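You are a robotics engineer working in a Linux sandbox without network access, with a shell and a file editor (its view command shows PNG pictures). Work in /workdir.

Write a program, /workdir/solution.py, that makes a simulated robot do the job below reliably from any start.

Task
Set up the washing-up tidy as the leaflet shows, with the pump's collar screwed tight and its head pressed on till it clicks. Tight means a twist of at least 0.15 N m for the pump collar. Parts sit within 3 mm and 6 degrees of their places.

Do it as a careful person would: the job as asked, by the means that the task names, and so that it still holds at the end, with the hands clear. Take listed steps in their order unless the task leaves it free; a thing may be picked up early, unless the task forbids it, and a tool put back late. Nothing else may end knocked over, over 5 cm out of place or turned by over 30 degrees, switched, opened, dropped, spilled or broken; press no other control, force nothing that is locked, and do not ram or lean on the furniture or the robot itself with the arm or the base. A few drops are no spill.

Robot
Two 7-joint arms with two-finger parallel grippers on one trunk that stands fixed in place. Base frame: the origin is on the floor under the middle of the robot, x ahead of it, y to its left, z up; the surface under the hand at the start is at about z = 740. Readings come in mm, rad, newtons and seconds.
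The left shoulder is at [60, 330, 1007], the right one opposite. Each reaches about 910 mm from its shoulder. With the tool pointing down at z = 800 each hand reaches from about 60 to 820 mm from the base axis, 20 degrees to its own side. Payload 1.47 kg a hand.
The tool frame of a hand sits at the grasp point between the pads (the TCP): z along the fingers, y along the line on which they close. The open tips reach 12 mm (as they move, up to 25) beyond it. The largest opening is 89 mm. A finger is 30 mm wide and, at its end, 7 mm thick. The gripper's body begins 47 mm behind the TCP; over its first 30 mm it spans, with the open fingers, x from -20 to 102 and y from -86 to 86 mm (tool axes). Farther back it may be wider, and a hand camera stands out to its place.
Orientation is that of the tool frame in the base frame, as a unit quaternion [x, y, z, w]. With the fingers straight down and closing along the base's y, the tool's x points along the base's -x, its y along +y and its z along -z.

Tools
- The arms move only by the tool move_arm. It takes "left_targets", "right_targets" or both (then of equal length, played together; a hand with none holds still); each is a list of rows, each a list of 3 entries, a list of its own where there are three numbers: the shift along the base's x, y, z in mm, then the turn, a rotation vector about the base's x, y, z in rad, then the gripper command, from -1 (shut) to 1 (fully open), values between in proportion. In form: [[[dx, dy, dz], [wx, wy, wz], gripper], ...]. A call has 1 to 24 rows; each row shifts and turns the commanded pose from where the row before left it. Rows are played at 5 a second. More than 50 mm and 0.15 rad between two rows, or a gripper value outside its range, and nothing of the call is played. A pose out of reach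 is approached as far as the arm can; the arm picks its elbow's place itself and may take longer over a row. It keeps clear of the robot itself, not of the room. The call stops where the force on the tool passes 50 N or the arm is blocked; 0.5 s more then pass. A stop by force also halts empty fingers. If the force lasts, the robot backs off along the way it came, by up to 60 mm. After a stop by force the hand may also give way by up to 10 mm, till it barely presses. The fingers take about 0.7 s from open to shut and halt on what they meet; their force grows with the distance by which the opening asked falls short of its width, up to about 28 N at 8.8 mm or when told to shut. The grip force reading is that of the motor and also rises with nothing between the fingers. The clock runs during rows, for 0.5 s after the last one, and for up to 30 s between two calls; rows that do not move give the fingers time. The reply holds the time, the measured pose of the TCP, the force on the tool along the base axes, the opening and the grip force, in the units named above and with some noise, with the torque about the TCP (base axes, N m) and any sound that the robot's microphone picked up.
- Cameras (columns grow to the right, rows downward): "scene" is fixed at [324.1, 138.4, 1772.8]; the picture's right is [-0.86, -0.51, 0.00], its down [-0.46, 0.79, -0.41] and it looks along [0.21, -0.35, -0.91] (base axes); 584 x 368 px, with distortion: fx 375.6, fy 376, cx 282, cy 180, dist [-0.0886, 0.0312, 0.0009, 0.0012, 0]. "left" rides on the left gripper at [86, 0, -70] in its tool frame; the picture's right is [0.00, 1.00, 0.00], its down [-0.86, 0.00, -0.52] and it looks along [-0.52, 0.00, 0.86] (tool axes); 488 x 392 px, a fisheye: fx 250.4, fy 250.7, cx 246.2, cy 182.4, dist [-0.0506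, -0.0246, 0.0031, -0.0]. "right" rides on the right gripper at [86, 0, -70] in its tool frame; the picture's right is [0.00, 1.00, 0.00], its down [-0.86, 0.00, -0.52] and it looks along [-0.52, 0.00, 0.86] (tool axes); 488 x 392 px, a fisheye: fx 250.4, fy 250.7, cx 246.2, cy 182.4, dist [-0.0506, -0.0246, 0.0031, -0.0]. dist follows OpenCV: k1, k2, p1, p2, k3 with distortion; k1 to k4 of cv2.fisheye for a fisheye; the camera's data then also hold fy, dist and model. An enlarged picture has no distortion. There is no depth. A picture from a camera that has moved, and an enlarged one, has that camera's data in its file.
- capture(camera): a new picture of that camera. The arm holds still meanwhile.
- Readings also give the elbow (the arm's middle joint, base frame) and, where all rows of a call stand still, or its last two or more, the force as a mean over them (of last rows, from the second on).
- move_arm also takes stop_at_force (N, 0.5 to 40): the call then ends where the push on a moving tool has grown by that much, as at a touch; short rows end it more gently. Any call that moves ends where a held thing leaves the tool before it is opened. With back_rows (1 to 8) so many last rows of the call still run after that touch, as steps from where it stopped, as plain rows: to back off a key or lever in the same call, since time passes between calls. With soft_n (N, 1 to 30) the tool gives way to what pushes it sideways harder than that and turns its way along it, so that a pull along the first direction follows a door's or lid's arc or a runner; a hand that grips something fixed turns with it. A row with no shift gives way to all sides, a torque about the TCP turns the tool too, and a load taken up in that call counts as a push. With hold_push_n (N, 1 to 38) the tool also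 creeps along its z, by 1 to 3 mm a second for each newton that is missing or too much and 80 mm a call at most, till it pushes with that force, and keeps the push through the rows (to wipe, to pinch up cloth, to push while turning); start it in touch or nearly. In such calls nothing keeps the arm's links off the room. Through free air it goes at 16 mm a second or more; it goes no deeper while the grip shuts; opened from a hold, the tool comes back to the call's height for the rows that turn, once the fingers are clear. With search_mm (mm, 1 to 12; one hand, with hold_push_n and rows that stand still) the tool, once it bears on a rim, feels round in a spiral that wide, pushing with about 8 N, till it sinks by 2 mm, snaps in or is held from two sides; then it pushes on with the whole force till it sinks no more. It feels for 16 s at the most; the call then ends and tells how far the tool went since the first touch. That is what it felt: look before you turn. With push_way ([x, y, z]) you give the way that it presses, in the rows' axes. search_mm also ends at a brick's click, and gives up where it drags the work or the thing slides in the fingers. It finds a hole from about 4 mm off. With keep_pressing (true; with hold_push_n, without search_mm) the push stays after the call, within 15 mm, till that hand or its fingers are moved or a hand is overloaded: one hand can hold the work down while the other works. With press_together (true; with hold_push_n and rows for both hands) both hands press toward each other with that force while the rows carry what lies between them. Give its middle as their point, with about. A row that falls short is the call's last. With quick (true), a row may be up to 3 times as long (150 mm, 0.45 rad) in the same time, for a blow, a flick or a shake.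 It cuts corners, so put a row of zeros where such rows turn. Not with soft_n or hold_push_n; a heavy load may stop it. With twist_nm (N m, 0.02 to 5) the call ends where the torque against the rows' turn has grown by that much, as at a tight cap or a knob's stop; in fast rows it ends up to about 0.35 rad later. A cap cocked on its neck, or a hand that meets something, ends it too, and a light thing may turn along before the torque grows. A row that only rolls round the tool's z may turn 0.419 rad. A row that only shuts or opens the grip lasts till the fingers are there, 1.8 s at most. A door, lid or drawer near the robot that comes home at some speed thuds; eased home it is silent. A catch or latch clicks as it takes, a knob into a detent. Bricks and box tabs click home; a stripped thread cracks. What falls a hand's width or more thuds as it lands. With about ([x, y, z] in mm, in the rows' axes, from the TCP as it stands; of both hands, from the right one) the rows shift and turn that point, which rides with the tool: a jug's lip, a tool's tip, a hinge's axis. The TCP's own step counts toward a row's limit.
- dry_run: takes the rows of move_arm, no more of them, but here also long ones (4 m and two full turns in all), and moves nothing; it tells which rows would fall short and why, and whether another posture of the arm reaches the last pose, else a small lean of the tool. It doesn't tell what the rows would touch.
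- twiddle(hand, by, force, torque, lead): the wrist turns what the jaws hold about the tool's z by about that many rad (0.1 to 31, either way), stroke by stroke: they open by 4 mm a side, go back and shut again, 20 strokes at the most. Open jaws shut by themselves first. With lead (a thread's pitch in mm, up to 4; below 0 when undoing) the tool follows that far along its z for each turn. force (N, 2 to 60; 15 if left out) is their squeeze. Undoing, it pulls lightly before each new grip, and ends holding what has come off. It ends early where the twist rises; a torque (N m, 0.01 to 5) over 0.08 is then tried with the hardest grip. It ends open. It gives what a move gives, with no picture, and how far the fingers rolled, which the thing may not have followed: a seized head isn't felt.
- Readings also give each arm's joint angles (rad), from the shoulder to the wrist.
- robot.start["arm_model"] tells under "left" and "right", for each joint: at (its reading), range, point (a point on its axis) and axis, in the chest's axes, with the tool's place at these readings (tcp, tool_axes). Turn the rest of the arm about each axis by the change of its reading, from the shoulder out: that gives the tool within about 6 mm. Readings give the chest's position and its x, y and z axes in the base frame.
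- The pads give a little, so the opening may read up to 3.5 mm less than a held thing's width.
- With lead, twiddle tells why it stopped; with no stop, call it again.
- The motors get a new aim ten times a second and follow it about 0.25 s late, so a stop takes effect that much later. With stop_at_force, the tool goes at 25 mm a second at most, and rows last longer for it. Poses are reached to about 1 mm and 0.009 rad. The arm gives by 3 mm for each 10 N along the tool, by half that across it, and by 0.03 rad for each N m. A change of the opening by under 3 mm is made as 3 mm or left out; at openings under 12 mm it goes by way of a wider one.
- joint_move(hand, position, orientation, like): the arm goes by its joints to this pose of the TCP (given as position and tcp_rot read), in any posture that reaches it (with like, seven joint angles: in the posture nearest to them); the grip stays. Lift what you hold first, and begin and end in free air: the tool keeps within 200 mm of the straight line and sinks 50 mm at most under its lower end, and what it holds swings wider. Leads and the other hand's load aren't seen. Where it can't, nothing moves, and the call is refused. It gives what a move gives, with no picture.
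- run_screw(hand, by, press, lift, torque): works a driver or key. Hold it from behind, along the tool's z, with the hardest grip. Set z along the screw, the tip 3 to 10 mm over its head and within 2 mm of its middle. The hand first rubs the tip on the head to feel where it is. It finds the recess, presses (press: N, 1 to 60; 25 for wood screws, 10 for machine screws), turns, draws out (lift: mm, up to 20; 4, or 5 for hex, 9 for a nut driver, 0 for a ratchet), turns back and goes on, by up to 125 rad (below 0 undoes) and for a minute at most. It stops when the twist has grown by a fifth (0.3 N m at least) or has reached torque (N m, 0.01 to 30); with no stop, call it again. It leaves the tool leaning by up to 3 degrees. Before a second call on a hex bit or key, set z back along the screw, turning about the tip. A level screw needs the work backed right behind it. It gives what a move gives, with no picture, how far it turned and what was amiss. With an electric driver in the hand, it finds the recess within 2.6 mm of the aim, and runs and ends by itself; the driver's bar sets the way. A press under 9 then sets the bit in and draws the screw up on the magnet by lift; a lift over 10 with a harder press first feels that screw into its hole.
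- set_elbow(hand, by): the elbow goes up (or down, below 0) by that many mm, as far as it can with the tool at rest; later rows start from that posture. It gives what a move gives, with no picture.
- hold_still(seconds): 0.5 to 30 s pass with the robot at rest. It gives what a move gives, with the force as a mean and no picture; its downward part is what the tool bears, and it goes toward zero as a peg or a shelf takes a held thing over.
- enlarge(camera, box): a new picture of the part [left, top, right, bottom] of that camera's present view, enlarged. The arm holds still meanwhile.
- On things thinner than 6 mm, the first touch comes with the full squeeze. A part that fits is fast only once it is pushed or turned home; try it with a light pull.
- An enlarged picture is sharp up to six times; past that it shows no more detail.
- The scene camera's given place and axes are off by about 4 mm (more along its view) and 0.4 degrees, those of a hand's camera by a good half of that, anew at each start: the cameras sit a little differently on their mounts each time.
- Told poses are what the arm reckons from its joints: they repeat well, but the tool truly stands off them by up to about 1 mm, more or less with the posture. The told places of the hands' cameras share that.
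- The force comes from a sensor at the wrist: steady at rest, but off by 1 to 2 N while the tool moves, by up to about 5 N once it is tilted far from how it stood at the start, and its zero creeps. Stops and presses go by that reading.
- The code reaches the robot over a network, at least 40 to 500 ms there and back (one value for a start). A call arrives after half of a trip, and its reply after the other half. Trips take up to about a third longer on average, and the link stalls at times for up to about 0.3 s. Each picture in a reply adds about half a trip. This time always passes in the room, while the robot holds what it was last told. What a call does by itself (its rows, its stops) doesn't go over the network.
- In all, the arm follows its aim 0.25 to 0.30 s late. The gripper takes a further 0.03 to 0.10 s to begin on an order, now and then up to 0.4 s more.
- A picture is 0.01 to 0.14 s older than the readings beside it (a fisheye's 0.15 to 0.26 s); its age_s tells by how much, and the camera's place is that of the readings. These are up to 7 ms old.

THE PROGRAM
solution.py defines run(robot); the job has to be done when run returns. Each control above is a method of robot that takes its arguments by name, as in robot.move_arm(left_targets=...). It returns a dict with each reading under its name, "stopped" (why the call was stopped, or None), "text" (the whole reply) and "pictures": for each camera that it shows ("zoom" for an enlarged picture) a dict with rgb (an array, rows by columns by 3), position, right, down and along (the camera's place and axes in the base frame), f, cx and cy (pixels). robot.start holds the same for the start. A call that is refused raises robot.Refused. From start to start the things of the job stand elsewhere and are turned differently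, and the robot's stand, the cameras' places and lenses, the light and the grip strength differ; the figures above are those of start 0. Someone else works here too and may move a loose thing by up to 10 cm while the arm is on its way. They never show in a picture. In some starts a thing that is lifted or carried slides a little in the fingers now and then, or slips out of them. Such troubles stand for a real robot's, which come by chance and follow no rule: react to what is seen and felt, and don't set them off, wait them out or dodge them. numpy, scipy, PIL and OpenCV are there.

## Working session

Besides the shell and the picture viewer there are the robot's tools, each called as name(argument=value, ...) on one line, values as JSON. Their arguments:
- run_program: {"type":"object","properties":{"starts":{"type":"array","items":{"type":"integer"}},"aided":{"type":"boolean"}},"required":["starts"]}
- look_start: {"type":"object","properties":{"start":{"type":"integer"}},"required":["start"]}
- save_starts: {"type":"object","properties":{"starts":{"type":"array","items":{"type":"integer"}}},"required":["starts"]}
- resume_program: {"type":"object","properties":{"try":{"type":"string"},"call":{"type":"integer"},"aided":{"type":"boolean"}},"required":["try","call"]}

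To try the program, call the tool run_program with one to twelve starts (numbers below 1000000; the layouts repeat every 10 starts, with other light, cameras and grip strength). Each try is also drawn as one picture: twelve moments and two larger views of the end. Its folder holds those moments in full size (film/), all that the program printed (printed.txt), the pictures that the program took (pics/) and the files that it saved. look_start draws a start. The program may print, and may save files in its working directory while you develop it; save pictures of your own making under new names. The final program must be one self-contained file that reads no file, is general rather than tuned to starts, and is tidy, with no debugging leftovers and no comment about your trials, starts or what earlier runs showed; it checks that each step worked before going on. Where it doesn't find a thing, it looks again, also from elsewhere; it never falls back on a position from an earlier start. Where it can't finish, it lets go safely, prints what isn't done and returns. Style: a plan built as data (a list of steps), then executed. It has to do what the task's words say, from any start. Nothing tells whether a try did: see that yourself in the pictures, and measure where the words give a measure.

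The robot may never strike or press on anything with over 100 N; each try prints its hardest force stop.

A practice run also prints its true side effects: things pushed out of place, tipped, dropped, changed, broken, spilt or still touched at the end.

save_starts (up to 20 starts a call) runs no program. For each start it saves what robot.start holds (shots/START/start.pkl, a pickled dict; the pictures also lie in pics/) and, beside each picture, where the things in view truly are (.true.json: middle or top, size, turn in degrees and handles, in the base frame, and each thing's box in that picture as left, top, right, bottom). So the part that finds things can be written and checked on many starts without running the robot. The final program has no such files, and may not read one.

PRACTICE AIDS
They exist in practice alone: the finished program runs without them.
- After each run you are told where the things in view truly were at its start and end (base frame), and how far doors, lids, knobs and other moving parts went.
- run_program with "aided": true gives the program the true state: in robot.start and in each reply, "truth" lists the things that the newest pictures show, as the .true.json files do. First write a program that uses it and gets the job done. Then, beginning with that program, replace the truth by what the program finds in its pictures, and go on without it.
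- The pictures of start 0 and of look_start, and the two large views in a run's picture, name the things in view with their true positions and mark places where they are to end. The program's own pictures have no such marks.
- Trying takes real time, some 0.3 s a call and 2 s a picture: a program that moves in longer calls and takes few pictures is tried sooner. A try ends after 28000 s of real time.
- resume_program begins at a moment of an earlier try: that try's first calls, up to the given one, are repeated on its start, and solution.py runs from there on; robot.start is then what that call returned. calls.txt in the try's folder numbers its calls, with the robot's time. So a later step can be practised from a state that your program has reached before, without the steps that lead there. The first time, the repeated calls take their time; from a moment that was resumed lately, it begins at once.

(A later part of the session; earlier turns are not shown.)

```bash
cd /workdir && cat src/f_room.py
```

```text
# ---------------------------------------------------------------- keeping clear, and choosing paths and grips

FAR = 40.0                                  # gaps wider than this are all alike
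BENCH_FRONT = 270.0                         # nothing stands nearer to the robot than this
HOVER = 9.0                                 # a part is lined up this high over the rim of its seat
FUNNEL = np.array([(0, 0, 20, 20), (0, 0, 55, 45), (0, 0, 130, 80)])    # balls that fill the space a hand needs over a part
LEAVE = 4.0                                 # a part may be let go this high over the board
DETOUR = 6.0                                # the cost of setting a part down to take it anew


class Room:
    """What an arm has to keep clear of: the bench, its walls, the things on it and the other arm."""

    def __init__(self, things, other_arm, floor, walls):
        self.floor, self.walls = floor, walls
        self.points = np.vstack([carry(thing.pose, thing.skin) for thing in things] + [np.zeros((1, 3))])
        self.top = self.points[:, 2].max()
        self.tree, self.coarse_tree = (cKDTree(self.points[::step], 32, False, balanced_tree=False) for step in (1, 6))
        self.other_arm = other_arm[other_arm[:, 3] > 5]
        self.other_tree = cKDTree(self.other_arm[:, :3])

    def clearance(self, balls):
        """The narrowest gap that each set of balls leaves."""
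        centres, radii = balls[..., :3], balls[..., 3]
        gaps = np.minimum(centres[..., 2] - np.where(centres[..., 0] > BENCH_FRONT, self.floor, TABLE) - radii, FAR)
        for radius in np.unique(radii[:1]):
            low = (radii == radius) & (centres[..., 2] < self.top + radius + FAR)
            tree, reach = (self.coarse_tree, FAR) if radius > 12 else (self.tree, 12)
            gaps[low] = np.minimum(gaps[low], tree.query(centres[low], eps=0.05, distance_upper_bound=radius + reach)[0] - radius)
        big = radii > 5
        to_walls = np.minimum(self.walls[0] - centres[big][:, 0], centres[big][:, 1] - self.walls[1]) - radii[big]
        gaps[big] = np.minimum(gaps[big], np.minimum(to_walls, self.to_other_arm(balls[big]) - 15))
        return gaps.min(axis=-1)

    def to_other_arm(self, balls):
        apart, nearest = self.other_tree.query(balls[..., :3])
        return apart - self.other_arm[nearest, 3] - balls[..., 3]

    def in_sight(self, eyes, points):
        """For each eye, the share of the points that it sees."""
        rays = eyes[:, None] - points
        steps = points[:, None] + unit(rays)[:, :, None] * np.arange(10, 200, 6)[:, None]
        blocked = (self.tree.query(steps, distance_upper_bound=4)[0] < 4).any(axis=2)
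        return 1 - (blocked | [screened(eye, points, self.other_arm) for eye in eyes]).mean(axis=1)

    def rise(self, thing, pose):
        """How far the thing has to be lifted to come free of its neighbours."""
        heights = np.arange(25, 150, 10)
        gaps = self.clearance(moved_balls(shifted(pose, np.outer(heights, Z)), thing.balls))
        return heights[np.argmax(np.minimum(gaps, 8) - heights / 40)]


def strides(a, b):
    """How far apart postures are, in steps of about 2 cm of the arm's sweep."""
    return np.abs(a - b) @ [36, 36, 24, 24, 14, 14, 7]


def waypoints(arm, ends, count):
    """Postures through which a route may lead: drawn back from its ends, or strewn between them and the parked one."""
    seeds = ends.repeat(count, axis=0)
    tools = backed(arm.tools(seeds), CHANCE.uniform(-10, 80, len(seeds)))
    drawn, valid = arm.solve(shifted(tools, CHANCE.normal(60 * Z, (25, 25, 40), (len(seeds), 3))), seeds)
    strewn = CHANCE.dirichlet((0.6, 0.6, 0.6), 4 * count) @ [*ends, np.append(PARKED[:6], ends[:, 6].mean())]
    strewn = np.clip(strewn + CHANCE.normal(0, (0.2, 0.25, 0, 0.2, 0.3, 0.25, 0.3), strewn.shape), LOWEST, HIGHEST)
    return np.vstack([drawn[valid], strewn[strain(strewn) < 4]])


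def find_route(arm, room, goal, count=14):
    """Postures that lead the arm to `goal` through free air, or None; more waypoints are drawn where a few don't do."""
    ends = np.array([arm.joints, goal])
    end_gaps = room.clearance(arm.balls(ends))

    def crowding(postures):
        """For each posture, the cost of passing there; near the ends it need not be much freer than they are."""
        gaps, far = room.clearance(arm.balls(postures)), strides(postures[:, None], ends)
        wanted, least = (np.minimum((end_gaps + gain * far).min(axis=1), most) for gain, most in ((3, 30), (0.8, 14)))
        return np.where(gaps < np.maximum(least - 3, min(1, end_gaps[0] - 1)), np.inf, np.maximum(wanted - gaps, 0) ** 2 / 300)

    if crowding(np.linspace(*ends, int(strides(*ends)) + 3)).sum() < 1:
        return [goal]
    stops = waypoints(arm, ends, count)
    stops = np.vstack([ends, stops[crowding(stops) < 0.3]])
    lengths, tight = strides(stops[:, None], stops), np.maximum(30 - room.clearance(arm.balls(stops)), 0)
    costs, walked, route = 1 + lengths / 60 * (1 + (tight[:, None] + tight) / 4), set(), None
    for _ in range(5 * count):
        before, path = dijkstra(costs, indices=1, return_predecessors=True)[1], [0]
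        while path[-1] != 1 and before[0] >= 0:
            path.append(before[path[-1]])
        legs = [leg for leg in itertools.pairwise(path) if leg not in walked]
        for a, b in legs:
            costs[a, b] = costs[b, a] = costs[a, b] + crowding(np.linspace(stops[a], stops[b], int(lengths[a, b]) + 3)).sum()
        walked.update(legs)
        total = sum(costs[leg] for leg in itertools.pairwise(path))
        if 0 < total < (route[0] if route else np.inf):
            route = total, list(stops[path[1:]])
        if not legs:
            break
    return route[1] if route else find_route(arm, room, goal, 3 * count) if count < 40 and end_gaps[1] > 1 else None


def gap_for(width):
    """The opening with which the fingers go over a thing."""
    return min(round(width + 11), 88)


def over_bench(tools, widths):
    """Which of these tool poses point down or level, and keep the hand off the bench."""
    fit = tools[:, 2, 2] < 0.1
    for width in np.unique(widths):
        which, balls = fit & (widths == width), hand_balls(round(width))
        fit[which] = (tools[which, 2, :3] @ balls[:, :3].T - balls[:, 3]).min(axis=1) + tools[which, 2, 3] > TABLE + 1
    return fit


def rate_grips(arm, room, poses, grips, rise):
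    """The cost of reaching in to each grip at each pose and of rising from there; inf where it can't be done."""
    tools = poses @ grips['tool']
    costs, fit = np.full(len(tools), np.inf), over_bench(tools, grips['width'])
    for width in np.unique(grips['width'][fit]):
        wide, shut, live = hand_balls(gap_for(width)), hand_balls(round(width)), fit & (grips['width'] == width)
        at, away, above = tools[live], withdrawn(tools[live], grips['stand_off'][live]), shifted(tools[live], rise * Z)
        joints, valid = arm.solve(at)
        ends = [arm.solve(end, joints) for end in (away, above)]
        for end_joints, end_valid in ends:
            valid &= end_valid & (np.abs(end_joints - joints).max(axis=1) < 0.9)
        gaps = np.where(valid, FAR, -FAR)
        sweeps = [(wide, at), (shut, at), (wide, (2 * at + away) / 3), (wide, (at + 2 * away) / 3), (wide, away),
                  (shut, (2 * at + above) / 3), (shut, (at + 2 * above) / 3), (shut, above)]
        for balls, stations in sweeps:
            free = gaps > 0.8
            gaps[free] = np.minimum(gaps[free], room.clearance(moved_balls(stations[free], balls)))
        for posture in (joints, ends[0][0]) if (gaps > 0.8).any() else ():
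            free = gaps > 0.8
            gaps[free] = np.minimum(gaps[free], room.clearance(arm.limb_balls(posture[free])))
        awkward = np.max([strain(posture) for posture in (joints, ends[0][0], ends[1][0])], axis=0)
        lean = angle_between(at[:, :3, 2], -Z) / (35 * DEG)
        costs[live] = np.where(gaps > 0.8, lean ** 2 + awkward + (np.maximum(7 - gaps, 0) / 3.5) ** 2, np.inf)
    return costs


def best_turns(arm, room, poses, sides, grips, rise):
    """For each pose and grip: the least cost over a thing's equal sides, and the pose, so turned, that has it."""
    variants = np.broadcast_to(np.array(poses)[:, None, None] @ spins(sides), (len(poses), len(grips), sides, 4, 4))
    each = np.broadcast_to(grips[None, :, None], variants.shape[:3])
    costs = rate_grips(arm, room, variants.reshape(-1, 4, 4), each.ravel(), rise).reshape(variants.shape[:3])
    return costs.min(axis=2), np.take_along_axis(variants, costs.argmin(axis=2)[..., None, None, None], axis=2)[:, :, 0]


def rate_pose(pose, sides, rise, arm, room, grips):
    """For each grip: the cost of taking or leaving a thing in a pose, and that pose, turned so that the grip suits."""
    (costs,), (poses,) = best_turns(arm, room, [pose], sides, grips, rise)
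    return costs, poses


def rate_seating(seat, arm, room, grips):
    costs, ends = rate_pose(seat.pose, seat.part.sides, seat.depth + HOVER + 15, arm, room, grips)
    lean = angle_between(grips['tool'][:, :3, 2], -Z) / (35 * DEG)
    return costs + seat.from_above * lean ** 2 + seat.push * np.maximum(grips['flaw'] - 2, 0), ends


def stopovers(room, thing, board):
    """For each way of resting that is nearly as upright as the thing is now, or more so: poses just over free spots of the board."""
    spots = carry(board.pose, [(x, y, 10 + LEAVE) for x in range(-230, 231, 20) for y in range(-90, 91, 20)])
    taken = room.points[room.points[:, 2] > spots[0, 2], :2]
    freedom = np.minimum(cKDTree(taken).query(spots[:, :2])[0], 110) - length(spots - thing.middle) / 20
    best = spots[np.argmax(freedom)]
    second = spots[np.argmax(np.where(length(spots - best) > 200, freedom, -np.inf))]
    for rest in [rest for rest in thing.rests if thing.pose[2, 2] - 0.75 < rest[2, 2] < thing.pose[2, 2] + 1.5] or thing.rests:
        turns = spins(8 if abs(rest[2, 2]) < 0.9 else max(8 // thing.sides, 1)) @ turned(0.3 * thing.stopovers * Z)
        yield np.concatenate([pose_of(spot) @ turns @ rest for spot in (best, second)])


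@dataclass
class Move:
    """How to take a thing and where to put it."""
    cost: float = np.inf
    arm: Arm = None
    grip: np.void = None
    start: np.ndarray = None    # the thing's pose now, turned so that the grip suits
    end: np.ndarray = None
    kind: str = None            # 'seat', 'set down' or 'drag'


def ways_to_take(rooms, thing, grips, sides):
    """For each arm that can take the thing, or holds it: its room, its grips, their costs and the poses that suit them."""
    holder = next((arm for arm in rooms if arm.held is thing), None)
    if holder:
        grip = thing.grip(inv(holder.hold), holder.grip['width'], holder.grip['flaw'])
        yield holder, rooms[holder], grip, np.zeros(1), thing.pose[None]
        return
    for arm, room in rooms.items():
        costs, starts = rate_pose(thing.pose, sides, room.rise(thing, thing.pose), arm, room, grips)
        best = np.argsort(costs + grips['flaw'])[:np.isfinite(costs).sum()]
        if len(best):
            yield arm, room, grips[best], (costs + grips['flaw'])[best], starts[best]


def better_move(best, takes, rate, extra, kind):
    """The cheapest of `best` and the moves that begin with one of the takes and end as `rate` tells, at an extra cost."""
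    for arm, room, grips, costs, starts in takes:
        for first in range(0, len(grips), 30):
            if extra + costs[first] < best.cost:
                ends = zip(*rate(arm, room, grips[first:first + 30]))
                moves = [Move(extra + costs[i] + more, arm, grips[i], starts[i], end, kind) for i, (more, end) in enumerate(ends, first)]
                best = min([best] + moves, key=attrgetter('cost'))
    return best


def onward_costs(rooms, seat, places):
    """For places with one way of resting: the cost of seating the part from there; a guess where that takes a further stopover."""
    thing, onward, places = seat.part, 55 + 20 * (1 - places[:, 2, 2]), shifted(places, -(LEAVE + 1) * Z)
    grips = thing.grips[over_bench(places[0] @ thing.grips['tool'], thing.grips['width'])]
    grips = grips[np.argsort(grips['flaw'] + 3 * grips['tool'][:, 2, 2])[:max(400 // thing.sides, 24)]]
    for arm, room in rooms.items():
        costs = rate_seating(seat, arm, room, grips)[0] + grips['flaw']
        best = np.argsort(costs)[:24]
        onward = np.minimum(onward, (best_turns(arm, room, places, thing.sides, grips[best], 25)[0] + costs[best]).min(axis=1))
    return onward


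def plan_move(rooms, seat, board):
    """The best move of a part to its seat, or else to a stopover from where it gets there."""
    thing = seat.part
    takes = list(ways_to_take(rooms, thing, thing.grips, thing.sides))
    best = better_move(Move(), takes, partial(rate_seating, seat), 0, 'seat')
    if takes and best.cost > DETOUR + 4:
        options = [option for places in stopovers(takes[0][1], thing, board) for option in zip(onward_costs(rooms, seat, places), places)]
        for onward, place in sorted(options, key=itemgetter(0)):
            best = better_move(best, takes, partial(rate_pose, place, thing.sides, 25), DETOUR + onward, 'set down')
    return best


def rate_dragging(thing, shift, arm, room, grips):
    costs = [rate_grips(arm, room, shifted(thing.pose, share * shift), grips, 25) for share in (1 / 3, 2 / 3, 1)]
    return np.max(costs, axis=0), [shifted(thing.pose, shift)] * len(grips)


def plan_drag(rooms, thing):
    """The best way to draw a thing out of a tight spot, with the shut finger tips pressed on its top."""
    skin = carry(thing.pose, thing.skin)
    top = skin[np.argmax(skin[:, 2] - 0.6 * length(skin - skin.mean(axis=0)))]
    leans = turned([np.zeros(3)] + [lean * DEG * axis for lean in (18, 36, 54) for axis in fan(X, Z, 12)])
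    tools = pose_of(top) @ (leans[:, None] @ spins(12)).reshape(-1, 4, 4) @ turned(np.pi * X)
    lowest_tips = np.clip(-10 * tools[:, 2, :3], -1, 1) * (14, 6, tip_length(0))
    touches = np.concatenate([thing.grip(inv(thing.pose) @ tool, 0) for tool in tools @ pose_of(-lowest_tips)])
    takes, room, best = list(ways_to_take(rooms, thing, touches, 1)), next(iter(rooms.values())), Move()
    shifts = np.vstack([np.multiply(reach, fan(X, Z, 16)) for reach in (30, 60, 100)])
    crowding = sum(FAR - room.clearance(moved_balls(pose_of(top + shifts), ball[None])) for ball in FUNNEL) / 4
    for cost, shift in sorted(zip(crowding + length(shifts) / 40, shifts), key=itemgetter(0)):
        gaps = room.clearance(moved_balls(shifted(thing.pose, np.linspace(0, shift, 14) + 7 * Z), thing.balls))
        if gaps.min() > min(gaps[0], 2) - 1.5:
            best = better_move(best, takes, partial(rate_dragging, thing, shift), cost, 'drag')
    return best


def plan_view(arm, room, screens, points, unlike, distances, steepness):
    """Postures, the best first, from which the arm's camera sees the points well, from another side than the eyes in `unlike`."""
    middle = points.mean(axis=0)
    ways = np.array([rot(turn * Z) @ rot(-slope * DEG * Y) @ X for slope in (28, 42, 56, 70, 82) for turn in np.arange(16) * np.pi / 8])
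    eyes = np.vstack([middle + distance * ways for distance in distances])
    aims = unit(middle - eyes)
    level = unit(np.cross(aims, Z))
    cameras = pose_of(eyes, np.stack([level, np.cross(aims, level), aims], axis=2))[:, None] @ spins(8) @ turned(-10 * DEG * X)
    joints, valid = arm.solve(cameras.reshape(-1, 4, 4) @ inv(CAMERA))
    joints, eyes, valid = np.vstack([joints, arm.joints]), np.vstack([eyes, (arm.tool @ CAMERA)[:3, 3]]), np.append(valid, True)
    merits = 8 * (1 - screens.in_sight(eyes, points)) + length(eyes - middle) / 200 + (unit(eyes - middle)[:, 2] - steepness) ** 2 * 12
    thinness = np.linalg.inv(np.cov(points.T) + 4 * np.eye(3))
    face_on = np.sqrt((unit(eyes - middle) @ thinness * unit(eyes - middle)).sum(axis=1) / np.linalg.eigvalsh(thinness)[-1])
    merits += (np.maximum(0.45 - face_on, 0) / 0.15) ** 2
    for eye in unlike:
        merits += (np.maximum(60 * DEG - angle_between(eyes - middle, eye - middle), 0) / (22 * DEG)) ** 2
    seen = carry(inv(arm.tool @ CAMERA), points)
    valid[-1] = (angle_between(seen, unit((0, -0.3, 1))) < 30 * DEG).all()
    costs = np.append(merits[:-1].repeat(8) + 0.8, merits[-1]) + strain(joints) + np.abs(joints - arm.joints).max(axis=1) / 4
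    best = [i for i in np.argsort(np.where(valid, costs, np.inf))[:150] if valid[i]]
    balls = arm.balls(joints[best])
    costs = (costs[best] + (np.maximum(FAR - room.clearance(balls), 0) / 6) ** 2
             + (np.maximum(120 - room.to_other_arm(balls).min(axis=1), 0) / 40) ** 2)
    return [joints[best[i]] for i in np.argsort(costs)[:4] if costs[i] < 30]
```

```bash
cd /workdir && cat src/c_things.py && cat src/b_body.py
```

```text
# ---------------------------------------------------------------- the things

ROUND = 24          # a round thing counts as having this many equal sides
UPRIGHT, UPSIDE_DOWN = np.eye(3), rot(np.pi * X)
ON_SIDE, ON_END = rot(90 * DEG * X), rot(90 * DEG * Y)
GRIP = np.dtype([('tool', float, (4, 4)), ('width', float), ('flaw', float), ('stand_off', float)])


@dataclass
class Pinch:
    """A place where the pads may close on a thing, from any side."""
    centre: tuple
    axes: list          # the lines on which they may close
    width: float
    depth: float        # how far the tips reach past the centre
    flaw: float = 0.0   # how much worse it holds than the best pinch
    aside: float = 0.0  # how far off the pads' middle the centre lies, either way


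def fan(axis, about, count=ROUND):
    """Directions all round `about`, beginning with `axis`."""
    return list(rot(np.outer(np.arange(count) * 2 * np.pi / count, about)) @ axis)


class Thing:
    """A shape with its colour, its ways of resting and of being held, and its pose once that is known.

    The colour is given relative to the bench's.
    """

    def __init__(self, name, pieces, colour, sides=1, rests=(UPRIGHT,), pinches=(), bears=True, wiry=False, headings=(-np.pi, np.pi)):
        self.name, self.mesh, self.colour = name, Mesh(*pieces), np.array(colour, float)
        self.sides, self.pinches = sides, pinches
        self.bears = bears          # whether other things can lie on it
        self.wiry = wiry            # whether any straight edge may pass for it in a single picture
        self.headings = headings    # between which it may be turned
        self.rests = [self.resting(axes) for axes in rests]
        self.skin = self.mesh.scatter(int(self.mesh.areas.sum() / (4 if pinches else 9)))[0]
        self.tree = cKDTree(self.skin)
        self.balls = np.column_stack([self.mesh.scatter(120)[0], np.full(120, 3.0)])
        outermost = np.unique((self.mesh.points @ spread_ways(60).T).argmax(axis=0))
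        self.feet = np.vstack([self.mesh.points[outermost], self.balls[::5, :3]])
        self.pose = None
        self.last = None        # where it was when it was lost from sight
        self.riders = set()     # the things that are seated on it
        self.stopovers = 0      # how often it has been set down on its way

    @property
    def middle(self):
        return carry(self.pose, self.mesh.middle)

    @property
    def stack(self):
        """Itself and all that rides on it."""
        return [self] + [thing for rider in self.riders for thing in rider.stack]

    def lose(self):
        if self.pose is not None:
            self.last, self.pose = self.pose, None

    def move_to(self, pose):
        """Takes a newly measured pose; its riders go along."""
        before = self.last if self.pose is None else self.pose
        self.pose = pose if before is None else self.turned_like(pose, before)
        for rider in self.stack[1:]:
            if rider.pose is not None:
                rider.pose = self.pose @ inv(before) @ rider.pose

    def turned_like(self, pose, model):
        """Of the poses in which it looks the same as in `pose`, the one nearest to `model`."""
        (xx, xy), (yx, yy) = (inv(pose) @ model)[:2, :2]
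        off = np.arctan2(yx - xy, xx + yy)
        return pose @ turned((off if self.sides == ROUND else off - wrapped(off, 2 * np.pi / self.sides)) * Z)

    def apart(self, one, other):
        """How far its surface in one pose lies, on average, from its surface in the other."""
        return self.tree.query(carry(inv(other) @ one, self.balls[:, :3]))[0].mean()

    def resting(self, axes):
        """The pose, turned like this, in which it touches z = 0 with its middle over the origin."""
        x, y, _ = axes @ self.mesh.middle
        return pose_of((-x, -y, -(self.mesh.points @ axes[2]).min()), axes)

    def grip(self, tool, width, flaw=0.0):
        stand_off = tip_length(width) - carry(inv(tool), self.mesh.points)[:, 2].min() + 20
        return np.array([(tool, width, flaw, stand_off)], GRIP)

    @cached_property
    def grips(self):
        """All tool poses, in its own frame, at which nothing but the pads touches it."""
        grips = []
        for pinch in self.pinches:
            for closing, aside in itertools.product(pinch.axes, {pinch.aside, -pinch.aside}):
                for way in fan(unit(np.cross(closing, Y if abs(closing[1]) < 0.5 else X)), closing, 48):
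                    tool = pose_of(pinch.centre, np.column_stack([np.cross(closing, way), closing, way]))
                    tool = tool @ pose_of((aside, 0, pinch.depth - tip_length(pinch.width)))
                    balls = moved_balls(tool, hand_balls(round(pinch.width)))
                    if (self.tree.query(balls[:, :3], distance_upper_bound=30)[0] > balls[:, 3] - 0.9).all():
                        grips.append(self.grip(tool, pinch.width, pinch.flaw))
        return np.concatenate(grips)


def tray_shape():
    outer = [ring(120 - i, 52 - i, 10 - i, z) for i, z in ((0, 0), (0, 22.5), (0.45, 23.55), (1.5, 24))]
    pockets = [[ring(half_x + i, half_y + i, corner + i, z, at, steps) for i, z in ((0.8, 24), (0, 20), (0, 9))]
               for at, half_x, half_y, corner, steps in (((-82, 0), 27.3, 27.3, 2.8, 2), ((0, -13), 42.1, 28.3, 2.8, 2),
                                                         ((82, -13), 28.1, 28.1, 28.1, 10))]
    holes = [[ring(r, r, r, z, (x, 37)) for r, z in ((4.7, 24), (3.65, 20), (3.65, 9))] for x in (-25, 95)]
    return ([loft(outer, (True, False)), plate(outer[-1], [hollow[0] for hollow in pockets + holes])]
            + [loft(hollow, (False, True)) for hollow in pockets + holes])


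def board_shape():
    return [loft([ring(280, 135, 15, z) for z in (0, 10)]),
            block((-200, 50, 10), (-170, 80, 54)), block((-62, 108, 10), (82, 128, 54))]


def leaflet_shape():
    """The leaning sheet and, as thin panels, the frames of its pictures."""
    panels = [(a, b, low, high) for low, high in ((98, 185), (185, 270)) for a, b in ((-199, -100), (-100, 0), (0, 99), (99, 199))]
    panels += [(-199, -100, 9, 98), (-100, 49, 9, 98), (55, 192, 17, 78)]
    pieces = [block((-210, 0, 0), (210, 3, 297))]
    pieces += [block((a + 0.1, -0.3, low + 0.1), (b - 0.1, 0.1, high - 0.1)) for a, b, low, high in panels]
    return [(points @ rot(28.5 * DEG * X), faces) for points, faces in pieces]


def cradle_shape():
    return ([block((x - 5, -27, 0), (x + 5, 27, 8)) for x in (-36, 36)]
            + [block((-40.99, y - 4, 8), (40.99, y + 4, 15.5)) for y in (-23, -7.67, 7.67, 23)]
            + [block((-30, y - 2.9, 15.5), (30, y + 2.9, 41.4)) for y in (-23, 23)])


def flask_shape():
    body = [ring(26 - i, 26 - i, 7 - i, z) for i, z in ((2.6, 0), (0.8, 0.8), (0, 2.6), (0, 88.4), (0.8, 90.2), (2.6, 91))]
    neck = [(21.7, 90.5), (19.1, 96.2), (12.1, 100.8), (13.4, 105), (13.4, 118.8), (12.4, 119.9), (10.7, 119.9), (10.7, 91.5)]
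    return [loft(body), lathe(neck)]


def collar_shape():
    profile = [(15, 0), (17.6, 0), (17.6, 16.5), (15.7, 18), (8.6, 18), (8.6, 15.2), (15, 15.2), (15, 0)]
    return [loft([ring(r, r, r, z, steps=10) for r, z in profile], (False, False))]


def rail_shape():
    bend = [(46 + 14 * np.cos(a), 121.5 + 14 * np.sin(a)) for a in np.linspace(0, np.pi / 2, 6)]
    half = [(60, 0), (60, 119.5)] + bend + [(44, 135.5)]
    return [tube(half + [(-x, z) for x, z in half[::-1]], 3)]


def make_things():
    brush = [(20.1, 0), (19.6, 26.5), (20.7, 26.5), (21.1, 30), (20.8, 35), (17.3, 39.7), (11, 41.7), (10.6, 49),
             (15.3, 56), (17, 62), (16.2, 67), (12.3, 70.4), (6, 71.7)]
    barrel = [(2.9, 0), (2.9, 65.5), (8.4, 73.6), (8.4, 105), (13, 105), (13, 107.5), (7.45, 107.5), (7.45, 120.6),
              (4, 123), (4, 137.9), (2.9, 139)]
    dish = [(26, 0), (27, 1), (27, 25), (26, 26), (24.7, 26), (23.7, 25), (23.7, 5)]
    head = [lathe([(4, 12), (4, 0), (10.8, 0), (12, 19.4), (10, 22)]), tube([(9, 16), (37.8, 15.5), (45.1, 11)], 3.3)]
    spout_down = rot(12.5 * DEG * Y)
    return SimpleNamespace(
        tray=Thing('tray', tray_shape(), (0.42, 0.53, 0.49)),
        board=Thing('board', board_shape(), (0.83, 0.63, 0.45)),
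        leaflet=Thing('leaflet', leaflet_shape(), (1.24, 1.24, 1.26), bears=False, headings=(-135 * DEG, -45 * DEG)),
        cradle=Thing('sponge cradle', cradle_shape(), (0.75, 0.59, 0.4), 2, (UPRIGHT, ON_SIDE, ON_END, UPSIDE_DOWN),
                     [Pinch((0, 0, 32), [Y], 52, 11), Pinch((0, 0, 35), [Y], 52, 6, 0.5),
                      Pinch((0, 0, 14), [Y], 54, 8, 1), Pinch((0, 20, 25), [Z, -Z], 34, 8, 2)]),
        dish=Thing('brush dish', [lathe(dish, 12)], (0.8, 0.75, 0.68), ROUND, (UPRIGHT, ON_END, UPSIDE_DOWN),
                   [Pinch((0, 0, 22), [Y], 54, 3.5, 0.5), Pinch((0, 0, 13), [Y], 54, 7), Pinch((0, 19, 13), [Z, -Z], 26, 10, 2),
                    Pinch((0, 22.7, 22), [Y, -Y], 8.7, 3.5, 1.5)]),
        brush=Thing('palm brush', [lathe(brush)], (0.94, 0.79, 0.56), ROUND, (UPRIGHT, ON_END),
                    [Pinch((0, 0, 32), [Y], 42, 7), Pinch((0, 0, 62), [Y], 34, 10, 1)]),
        flask=Thing('flask', flask_shape(), (1.12, 1.07, 1.0), 4, (UPRIGHT, ON_END),
                    [Pinch((0, 0, 80), [Y], 52, 12), Pinch((0, 0, 65), [Y], 52, 12)]),
        barrel=Thing('pump barrel', [lathe(barrel, 8)], (0.92, 0.89, 0.87), ROUND, (rot(84.5 * DEG * Y),),
                     [Pinch((0, 0, 115), [Y], 15, 5), Pinch((0, 0, 125), [Y], 15, 10, 1), Pinch((0, 0, 87), [Y], 17, 6, 2)]),
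        collar=Thing('pump collar', collar_shape(), (0.64, 0.64, 0.62), ROUND, (UPRIGHT, ON_END, UPSIDE_DOWN),
                     [Pinch((0, 0, 10), [Y], 35.5, 6), Pinch((0, 0, 14), [Y], 35.5, 4, 0.7), Pinch((0, 0, 4), [Y], 35.5, 4, 0.7),
                      Pinch((0, 12, 9), [Z, -Z], 18, 8, 2)]),
        head=Thing('pump head', head, (0.29, 0.28, 0.27), 1, (UPRIGHT, spout_down @ ON_SIDE, spout_down @ ON_SIDE.T, ON_END.T, UPSIDE_DOWN),
                   [Pinch((0, 0, 13), fan(Y, Z), 23.5, 8), Pinch((0, 0, 17), fan(Y, Z), 23.5, 5, 0.7),
                    Pinch((0, 0, 5.5), fan(Y, Z), 22, 6, 2, 11), Pinch((0, 0, 7), [Y, -Y], 22.5, 4, 2),
                    Pinch((0, 0, 11), [Z, -Z], 22, 6, 2.5), Pinch((17.5, 0, 13), [X, -X], 59, 7, 4),
                    *(Pinch((29, 0, 15.7), fan(Y, X), 6.6, depth, flaw) for depth, flaw in ((10, 5), (7, 6), (4, 8)))]),
        rail=Thing('cloth rail', rail_shape(), (0.75, 0.7, 0.65), 2, (ON_SIDE,),
                   [Pinch((0, 0, 135.5), fan(Y, X), 6, 9), Pinch((0, 0, 135.5), [Z, -Z], 6, 1.5, 3),
                    Pinch((60, 0, 95), fan(Y, Z), 6, 6, 3), Pinch((60, 0, 95), [X, -X], 6, 1.5, 4),
                    Pinch((60, 0, 55), fan(Y, Z, 8), 6, 6, 4), Pinch((60, 0, 20), fan(Y, Z, 8), 6, 6, 5)], wiry=True))


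@dataclass
class Seat:
    """Where a part belongs: at a point of another thing, upright and in line with a frame."""
    part: Thing
    base: Thing
    at: tuple
    frame: Thing
    depth: float                # how far the part sinks in
    entered: float = 5.0        # how far short of its place it is safely in
    leeway: float = 5.0         # how far aside it may seem to sit; more than its place allows where that guides it
    loose: float = 0.0          # how much higher it sits before it is screwed or pressed home
    push: float = 0.0           # with how many newtons the hand that brings it may press it on
    from_above: float = 0.0     # how much it matters that this hand comes from above

    @property
    def pose(self):
        return pose_of(carry(self.base.pose, self.at), rot(heading(self.frame.pose[:3, 0]) * Z))

    @property
    def nearest(self):
        """The seated pose that asks the least turn of the part."""
        return self.part.turned_like(self.pose, self.part.pose)

    @property
    def miss(self):
        """The shift and turn that would seat the part."""
        return twist_between(self.part.pose, self.nearest, np.zeros(3))

    @property
    def holds(self):
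        """Whether the part sits here; one that is fastened later may still be loose."""
        miss = twist_between(self.part.pose, self.nearest, self.part.mesh.middle)
        return (length(miss[:2]) < self.leeway and -self.loose - 4.5 < miss[2] < 4.5
                and length(miss[3:5]) < (12 if self.loose else 5.5) * DEG)

    @property
    def likely_poses(self):
        """Poses in which the part may have come to rest here."""
        heights = np.outer(np.arange(0, self.loose + 1, 2.5), Z)
        return (shifted(self.pose, heights)[:, None] @ spins(ROUND)[:ROUND // self.part.sides]).reshape(-1, 4, 4)


def make_seats(things):
    """The parts' places in the tidy, as the leaflet shows them, and the holders in which two of them come."""
    tray, board = things.tray, things.board
    return SimpleNamespace(
        cradle=Seat(things.cradle, tray, (0, -13, 9), tray, depth=15),
        dish=Seat(things.dish, tray, (82, -13, 9), tray, depth=15),
        brush=Seat(things.brush, things.dish, (0, 0, 5), tray, depth=21, leeway=2.4),
        flask=Seat(things.flask, tray, (-82, 0, 9), tray, depth=15),
        barrel=Seat(things.barrel, things.flask, (0, 0, 15), tray, depth=105),
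        collar=Seat(things.collar, things.barrel, (0, 0, 93), tray, depth=46, entered=11, leeway=4, loose=8, from_above=2),
        head=Seat(things.head, things.barrel, (0, 0, 129), tray, depth=10, entered=6.5, leeway=4, loose=8, push=22, from_above=4),
        rail=Seat(things.rail, tray, (35, 37, 9), tray, depth=15, leeway=2.6, from_above=4),
        barrel_holder=Seat(things.barrel, board, (-185, 65, 14), board, depth=40),
        rail_holder=Seat(things.rail, board, (10, 118, 14), board, depth=40))


# ---------------------------------------------------------------- the robot's body

TABLE = 740.0
WIDE_OPEN = 88.8
CAMERA = pose_of((85.8, 0, -70.3), np.column_stack([Y, unit((-0.8559, 0, -0.5172)), unit((-0.5172, 0, 0.8559))]))
PARKED = np.array([0.0, -0.55, 0.0, 2.15, 0.0, 1.45, -2.5])
LOWEST = np.array([-1.7, -1.3, -0.9, 0.58, -2.2, -1.4, -2.88])     # joint ranges, with room to spare
HIGHEST = np.array([1.7, 1.7, 0.9, 2.8, 2.2, 2.4, 2.88])


def tip_length(opening):
    """How far the finger tips reach beyond the TCP."""
    return np.sqrt(55 ** 2 - (opening / 2 - 8.9) ** 2) - 30


def withdrawn(tool, by):
    """The tool's pose drawn back from a grip: upward where the fingers point about down, else along them."""
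    closing, fingers = tool[..., :3, 1], tool[..., :3, 2]
    way = np.where(fingers[..., 2:] < -np.cos(35 * DEG), unit(Z - closing * closing[..., 2:]), -fingers)
    return shifted(tool, way * np.asarray(by)[..., None])


def ball_block(low, high, radius):
    """Balls (x, y, z, radius) that fill a box."""
    spans = [np.linspace(a + radius, b - radius, int(np.ceil((b - a) / (1.4 * radius) - 0.42))) if b - a > 2 * radius
             else [(a + b) / 2] for a, b in zip(low, high)]
    return np.array([(*centre, radius) for centre in itertools.product(*spans)])


def ball_row(start, end, radius):
    count = int(np.ceil(length(np.subtract(end, start)) / (0.8 * radius))) + 1
    return np.column_stack([np.linspace(start, end, count), np.full(count, radius)])


@lru_cache(None)
def hand_balls(opening):
    """Balls that cover a gripper with its camera, in the tool's frame."""
    pad, tip = opening / 2, tip_length(opening)
    knuckle = (0, np.interp(opening, (0, 44, 89), (38, 58, 73)), np.interp(opening, (0, 44, 89), (-39, -52, -68)))
    finger = np.vstack([ball_block((-16, pad, tip - 44), (16, pad + 6.5, tip), 3.25),
                        ball_block((-9, pad, tip - 52), (9, pad + 14, tip - 7), 7),
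                        ball_row((0, pad + 14, tip - 56), knuckle, 16)])
    return np.vstack([finger, finger * [1, -1, 1, 1],
                      ball_block((-24, -56, -90), (24, 56, -45), 20), ball_block((-42, -56, -155), (42, 56, -70), 28),
                      ball_block((68, -16, -101), (112, 16, -54), 16), ball_row((80, 0, -92), (37, 0, -120), 16),
                      ball_block((-61, -30, -128), (-29, 30, -72), 16), ball_row((0, 0, -150), (0, 0, -250), 50)])


class Arm:
    """One arm: its kinematics, its last readings and what it holds."""

    def __init__(self, hand, start):
        model = start['arm_model'][hand]
        chest = pose_of(start['chest position'], np.transpose(start['chest axes']))
        self.hand, self.lens = hand, start['pictures'][hand]
        self.zero = np.array(model['at'])
        self.pivots, self.axes = carry(chest, model['point']), unit(model['axis']) @ chest[:3, :3].T
        self.zero_tool = chest @ pose_of(model['tcp'], rot(rotvec_of(np.transpose(model['tool_axes']))))
        shoulder, _, upper, elbow, wrist = self.pivots[:5]
        forearm = self.axes[4] * (self.axes[4] @ (elbow - wrist))
        outward = self.axes * np.sign(shoulder[1])
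        bulge = wrist + 80 * outward[5]
        self.limbs = {1: ball_row(shoulder - 60 * outward[1], upper, 75),
                      3: np.vstack([ball_row(elbow - 40 * outward[3], elbow + 60 * outward[3], 65),
                                    ball_row(wrist + forearm, wrist + 0.6 * forearm, 60)]),
                      4: np.vstack([ball_row(wrist + 0.55 * forearm, bulge + 0.25 * forearm, 52),
                                    ball_row(bulge + 0.25 * forearm, bulge, 48)]),
                      5: np.vstack([ball_row(bulge, wrist - 25 * outward[5], 50), ball_row(wrist, backed(self.zero_tool, 250)[:3, 3], 52)])}
        self.mount = np.eye(4)      # where the camera truly sits, in the frame of its told pose
        self.white = None           # the bench's colour to this camera
        self.order = 1.0            # the gripper's standing command
        self.held = None            # the thing in the fingers
        self.hold = None            # its pose in the tool's frame
        self.grip = None            # the grip with which it was taken
        self.source = None          # the tool's pose when it was taken
        self.read(start)

    def read(self, reply):
        self.tool = pose_of(reply[f'{self.hand}_position'], Rotation.from_quat(reply[f'{self.hand}_tcp_rot']).as_matrix())
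        self.joints = np.array(reply[f'{self.hand}_joint angles'])
        self.opening = reply[f'{self.hand}_opening']
        self.force = np.array(reply[f'{self.hand}_wrist_force'])
        if self.held:
            self.held.pose = self.tool @ self.hold

    def links(self, joints):
        """For each row of joint angles, how each link has moved from the model's posture."""
        turns = rot(((joints - self.zero)[..., None] * self.axes).reshape(-1, 3)).reshape(-1, 7, 3, 3)
        links = pose_of(self.pivots - (turns @ self.pivots[..., None])[..., 0], turns)
        for i in range(1, 7):
            links[:, i] = links[:, i - 1] @ links[:, i]
        return links

    def tools(self, joints):
        return self.links(joints)[:, 6] @ self.zero_tool

    def solve(self, targets, seeds=None):
        """Joint angles with the elbow up for a stack of tool poses, and which of them are in reach."""
        joints = np.array(np.broadcast_to(PARKED if seeds is None else seeds, (len(targets), 7)))
        if seeds is None:
            joints[:, 0] = self.axes[0, 2] * heading(backed(targets, 250)[:, :3, 3] - self.pivots[0])
        for damping in np.geomspace(60, 3, 18 if seeds is None else 10):
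            links = self.links(joints)
            tools = links[:, 6] @ self.zero_tool
            axes = (links[:, :6, :3, :3] @ self.axes[:6, :, None])[..., 0]
            pivots = (links[:, :6, :3, :3] @ self.pivots[:6, :, None])[..., 0] + links[:, :6, :3, 3]
            effects = np.concatenate([np.cross(axes, tools[:, None, :3, 3] - pivots),
                                      200 * np.cross(axes, tools[:, None, :3, 2])], axis=2)
            misses = np.hstack([(targets - tools)[:, :3, 3], 200 * (targets - tools)[:, :3, 2]])
            pull = (damping * np.array([0, 0, 0.9, 0, 0.25, 0])) ** 2
            steps = np.linalg.solve(effects @ effects.swapaxes(1, 2) + np.diag(pull + damping ** 2),
                                    effects @ misses[..., None] - (pull * joints[:, :6])[..., None])[..., 0]
            steps /= np.maximum(np.abs(steps).max(axis=1, keepdims=True) / 0.5, 1)
            joints[:, :6] = np.clip(joints[:, :6] + steps, LOWEST[:6], HIGHEST[:6])
        left = inv(self.tools(joints)) @ targets
        joints[:, 6] += heading(left[:, :3, 0]) * np.sign(self.axes[6] @ self.zero_tool[:3, 2])
        if seeds is None:
            joints[:, 6] = wrapped(joints[:, 6])
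        return joints, (length(left[:, :3, 3]) < 1.5) & (length(left[:, :2, 2]) < 0.01) & (np.abs(joints[:, 6]) < HIGHEST[6])

    def limb_balls(self, joints):
        links = self.links(joints)
        return np.concatenate([moved_balls(links[:, link], balls) for link, balls in self.limbs.items()], axis=1)

    def balls(self, joints, loaded=True):
        """Balls that cover the arm, its hand and its load in each of these postures."""
        balls = hand_balls(round(self.opening))
        if self.held and loaded:
            balls = np.vstack([balls, moved_balls(self.hold, self.held.balls)])
        return np.concatenate([self.limb_balls(joints), moved_balls(self.tools(joints), balls)], axis=1)


def moved_balls(poses, balls):
    centres = carry(poses, balls[:, :3])
    return np.concatenate([centres, np.broadcast_to(balls[:, 3:], centres.shape[:-1] + (1,))], axis=-1)


def strain(joints):
    """How awkward postures are: a swung elbow, a stretched or folded arm, a wrist bent back, a joint near its end."""
    _, _, swing, elbow, twist, wrist, roll = np.where(np.arange(7) == 5, joints, np.abs(joints)).T
    excesses = [swing / 0.45, twist / 1.6, (1.0 - elbow) / 0.4, (elbow - 2.45) / 0.25,
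                (0.45 - wrist) / 0.4, (wrist - 2.0) / 0.3, (roll - 2.55) / 0.35]
    return sum(np.maximum(excess, 0) ** 2 for excess in excesses)
```

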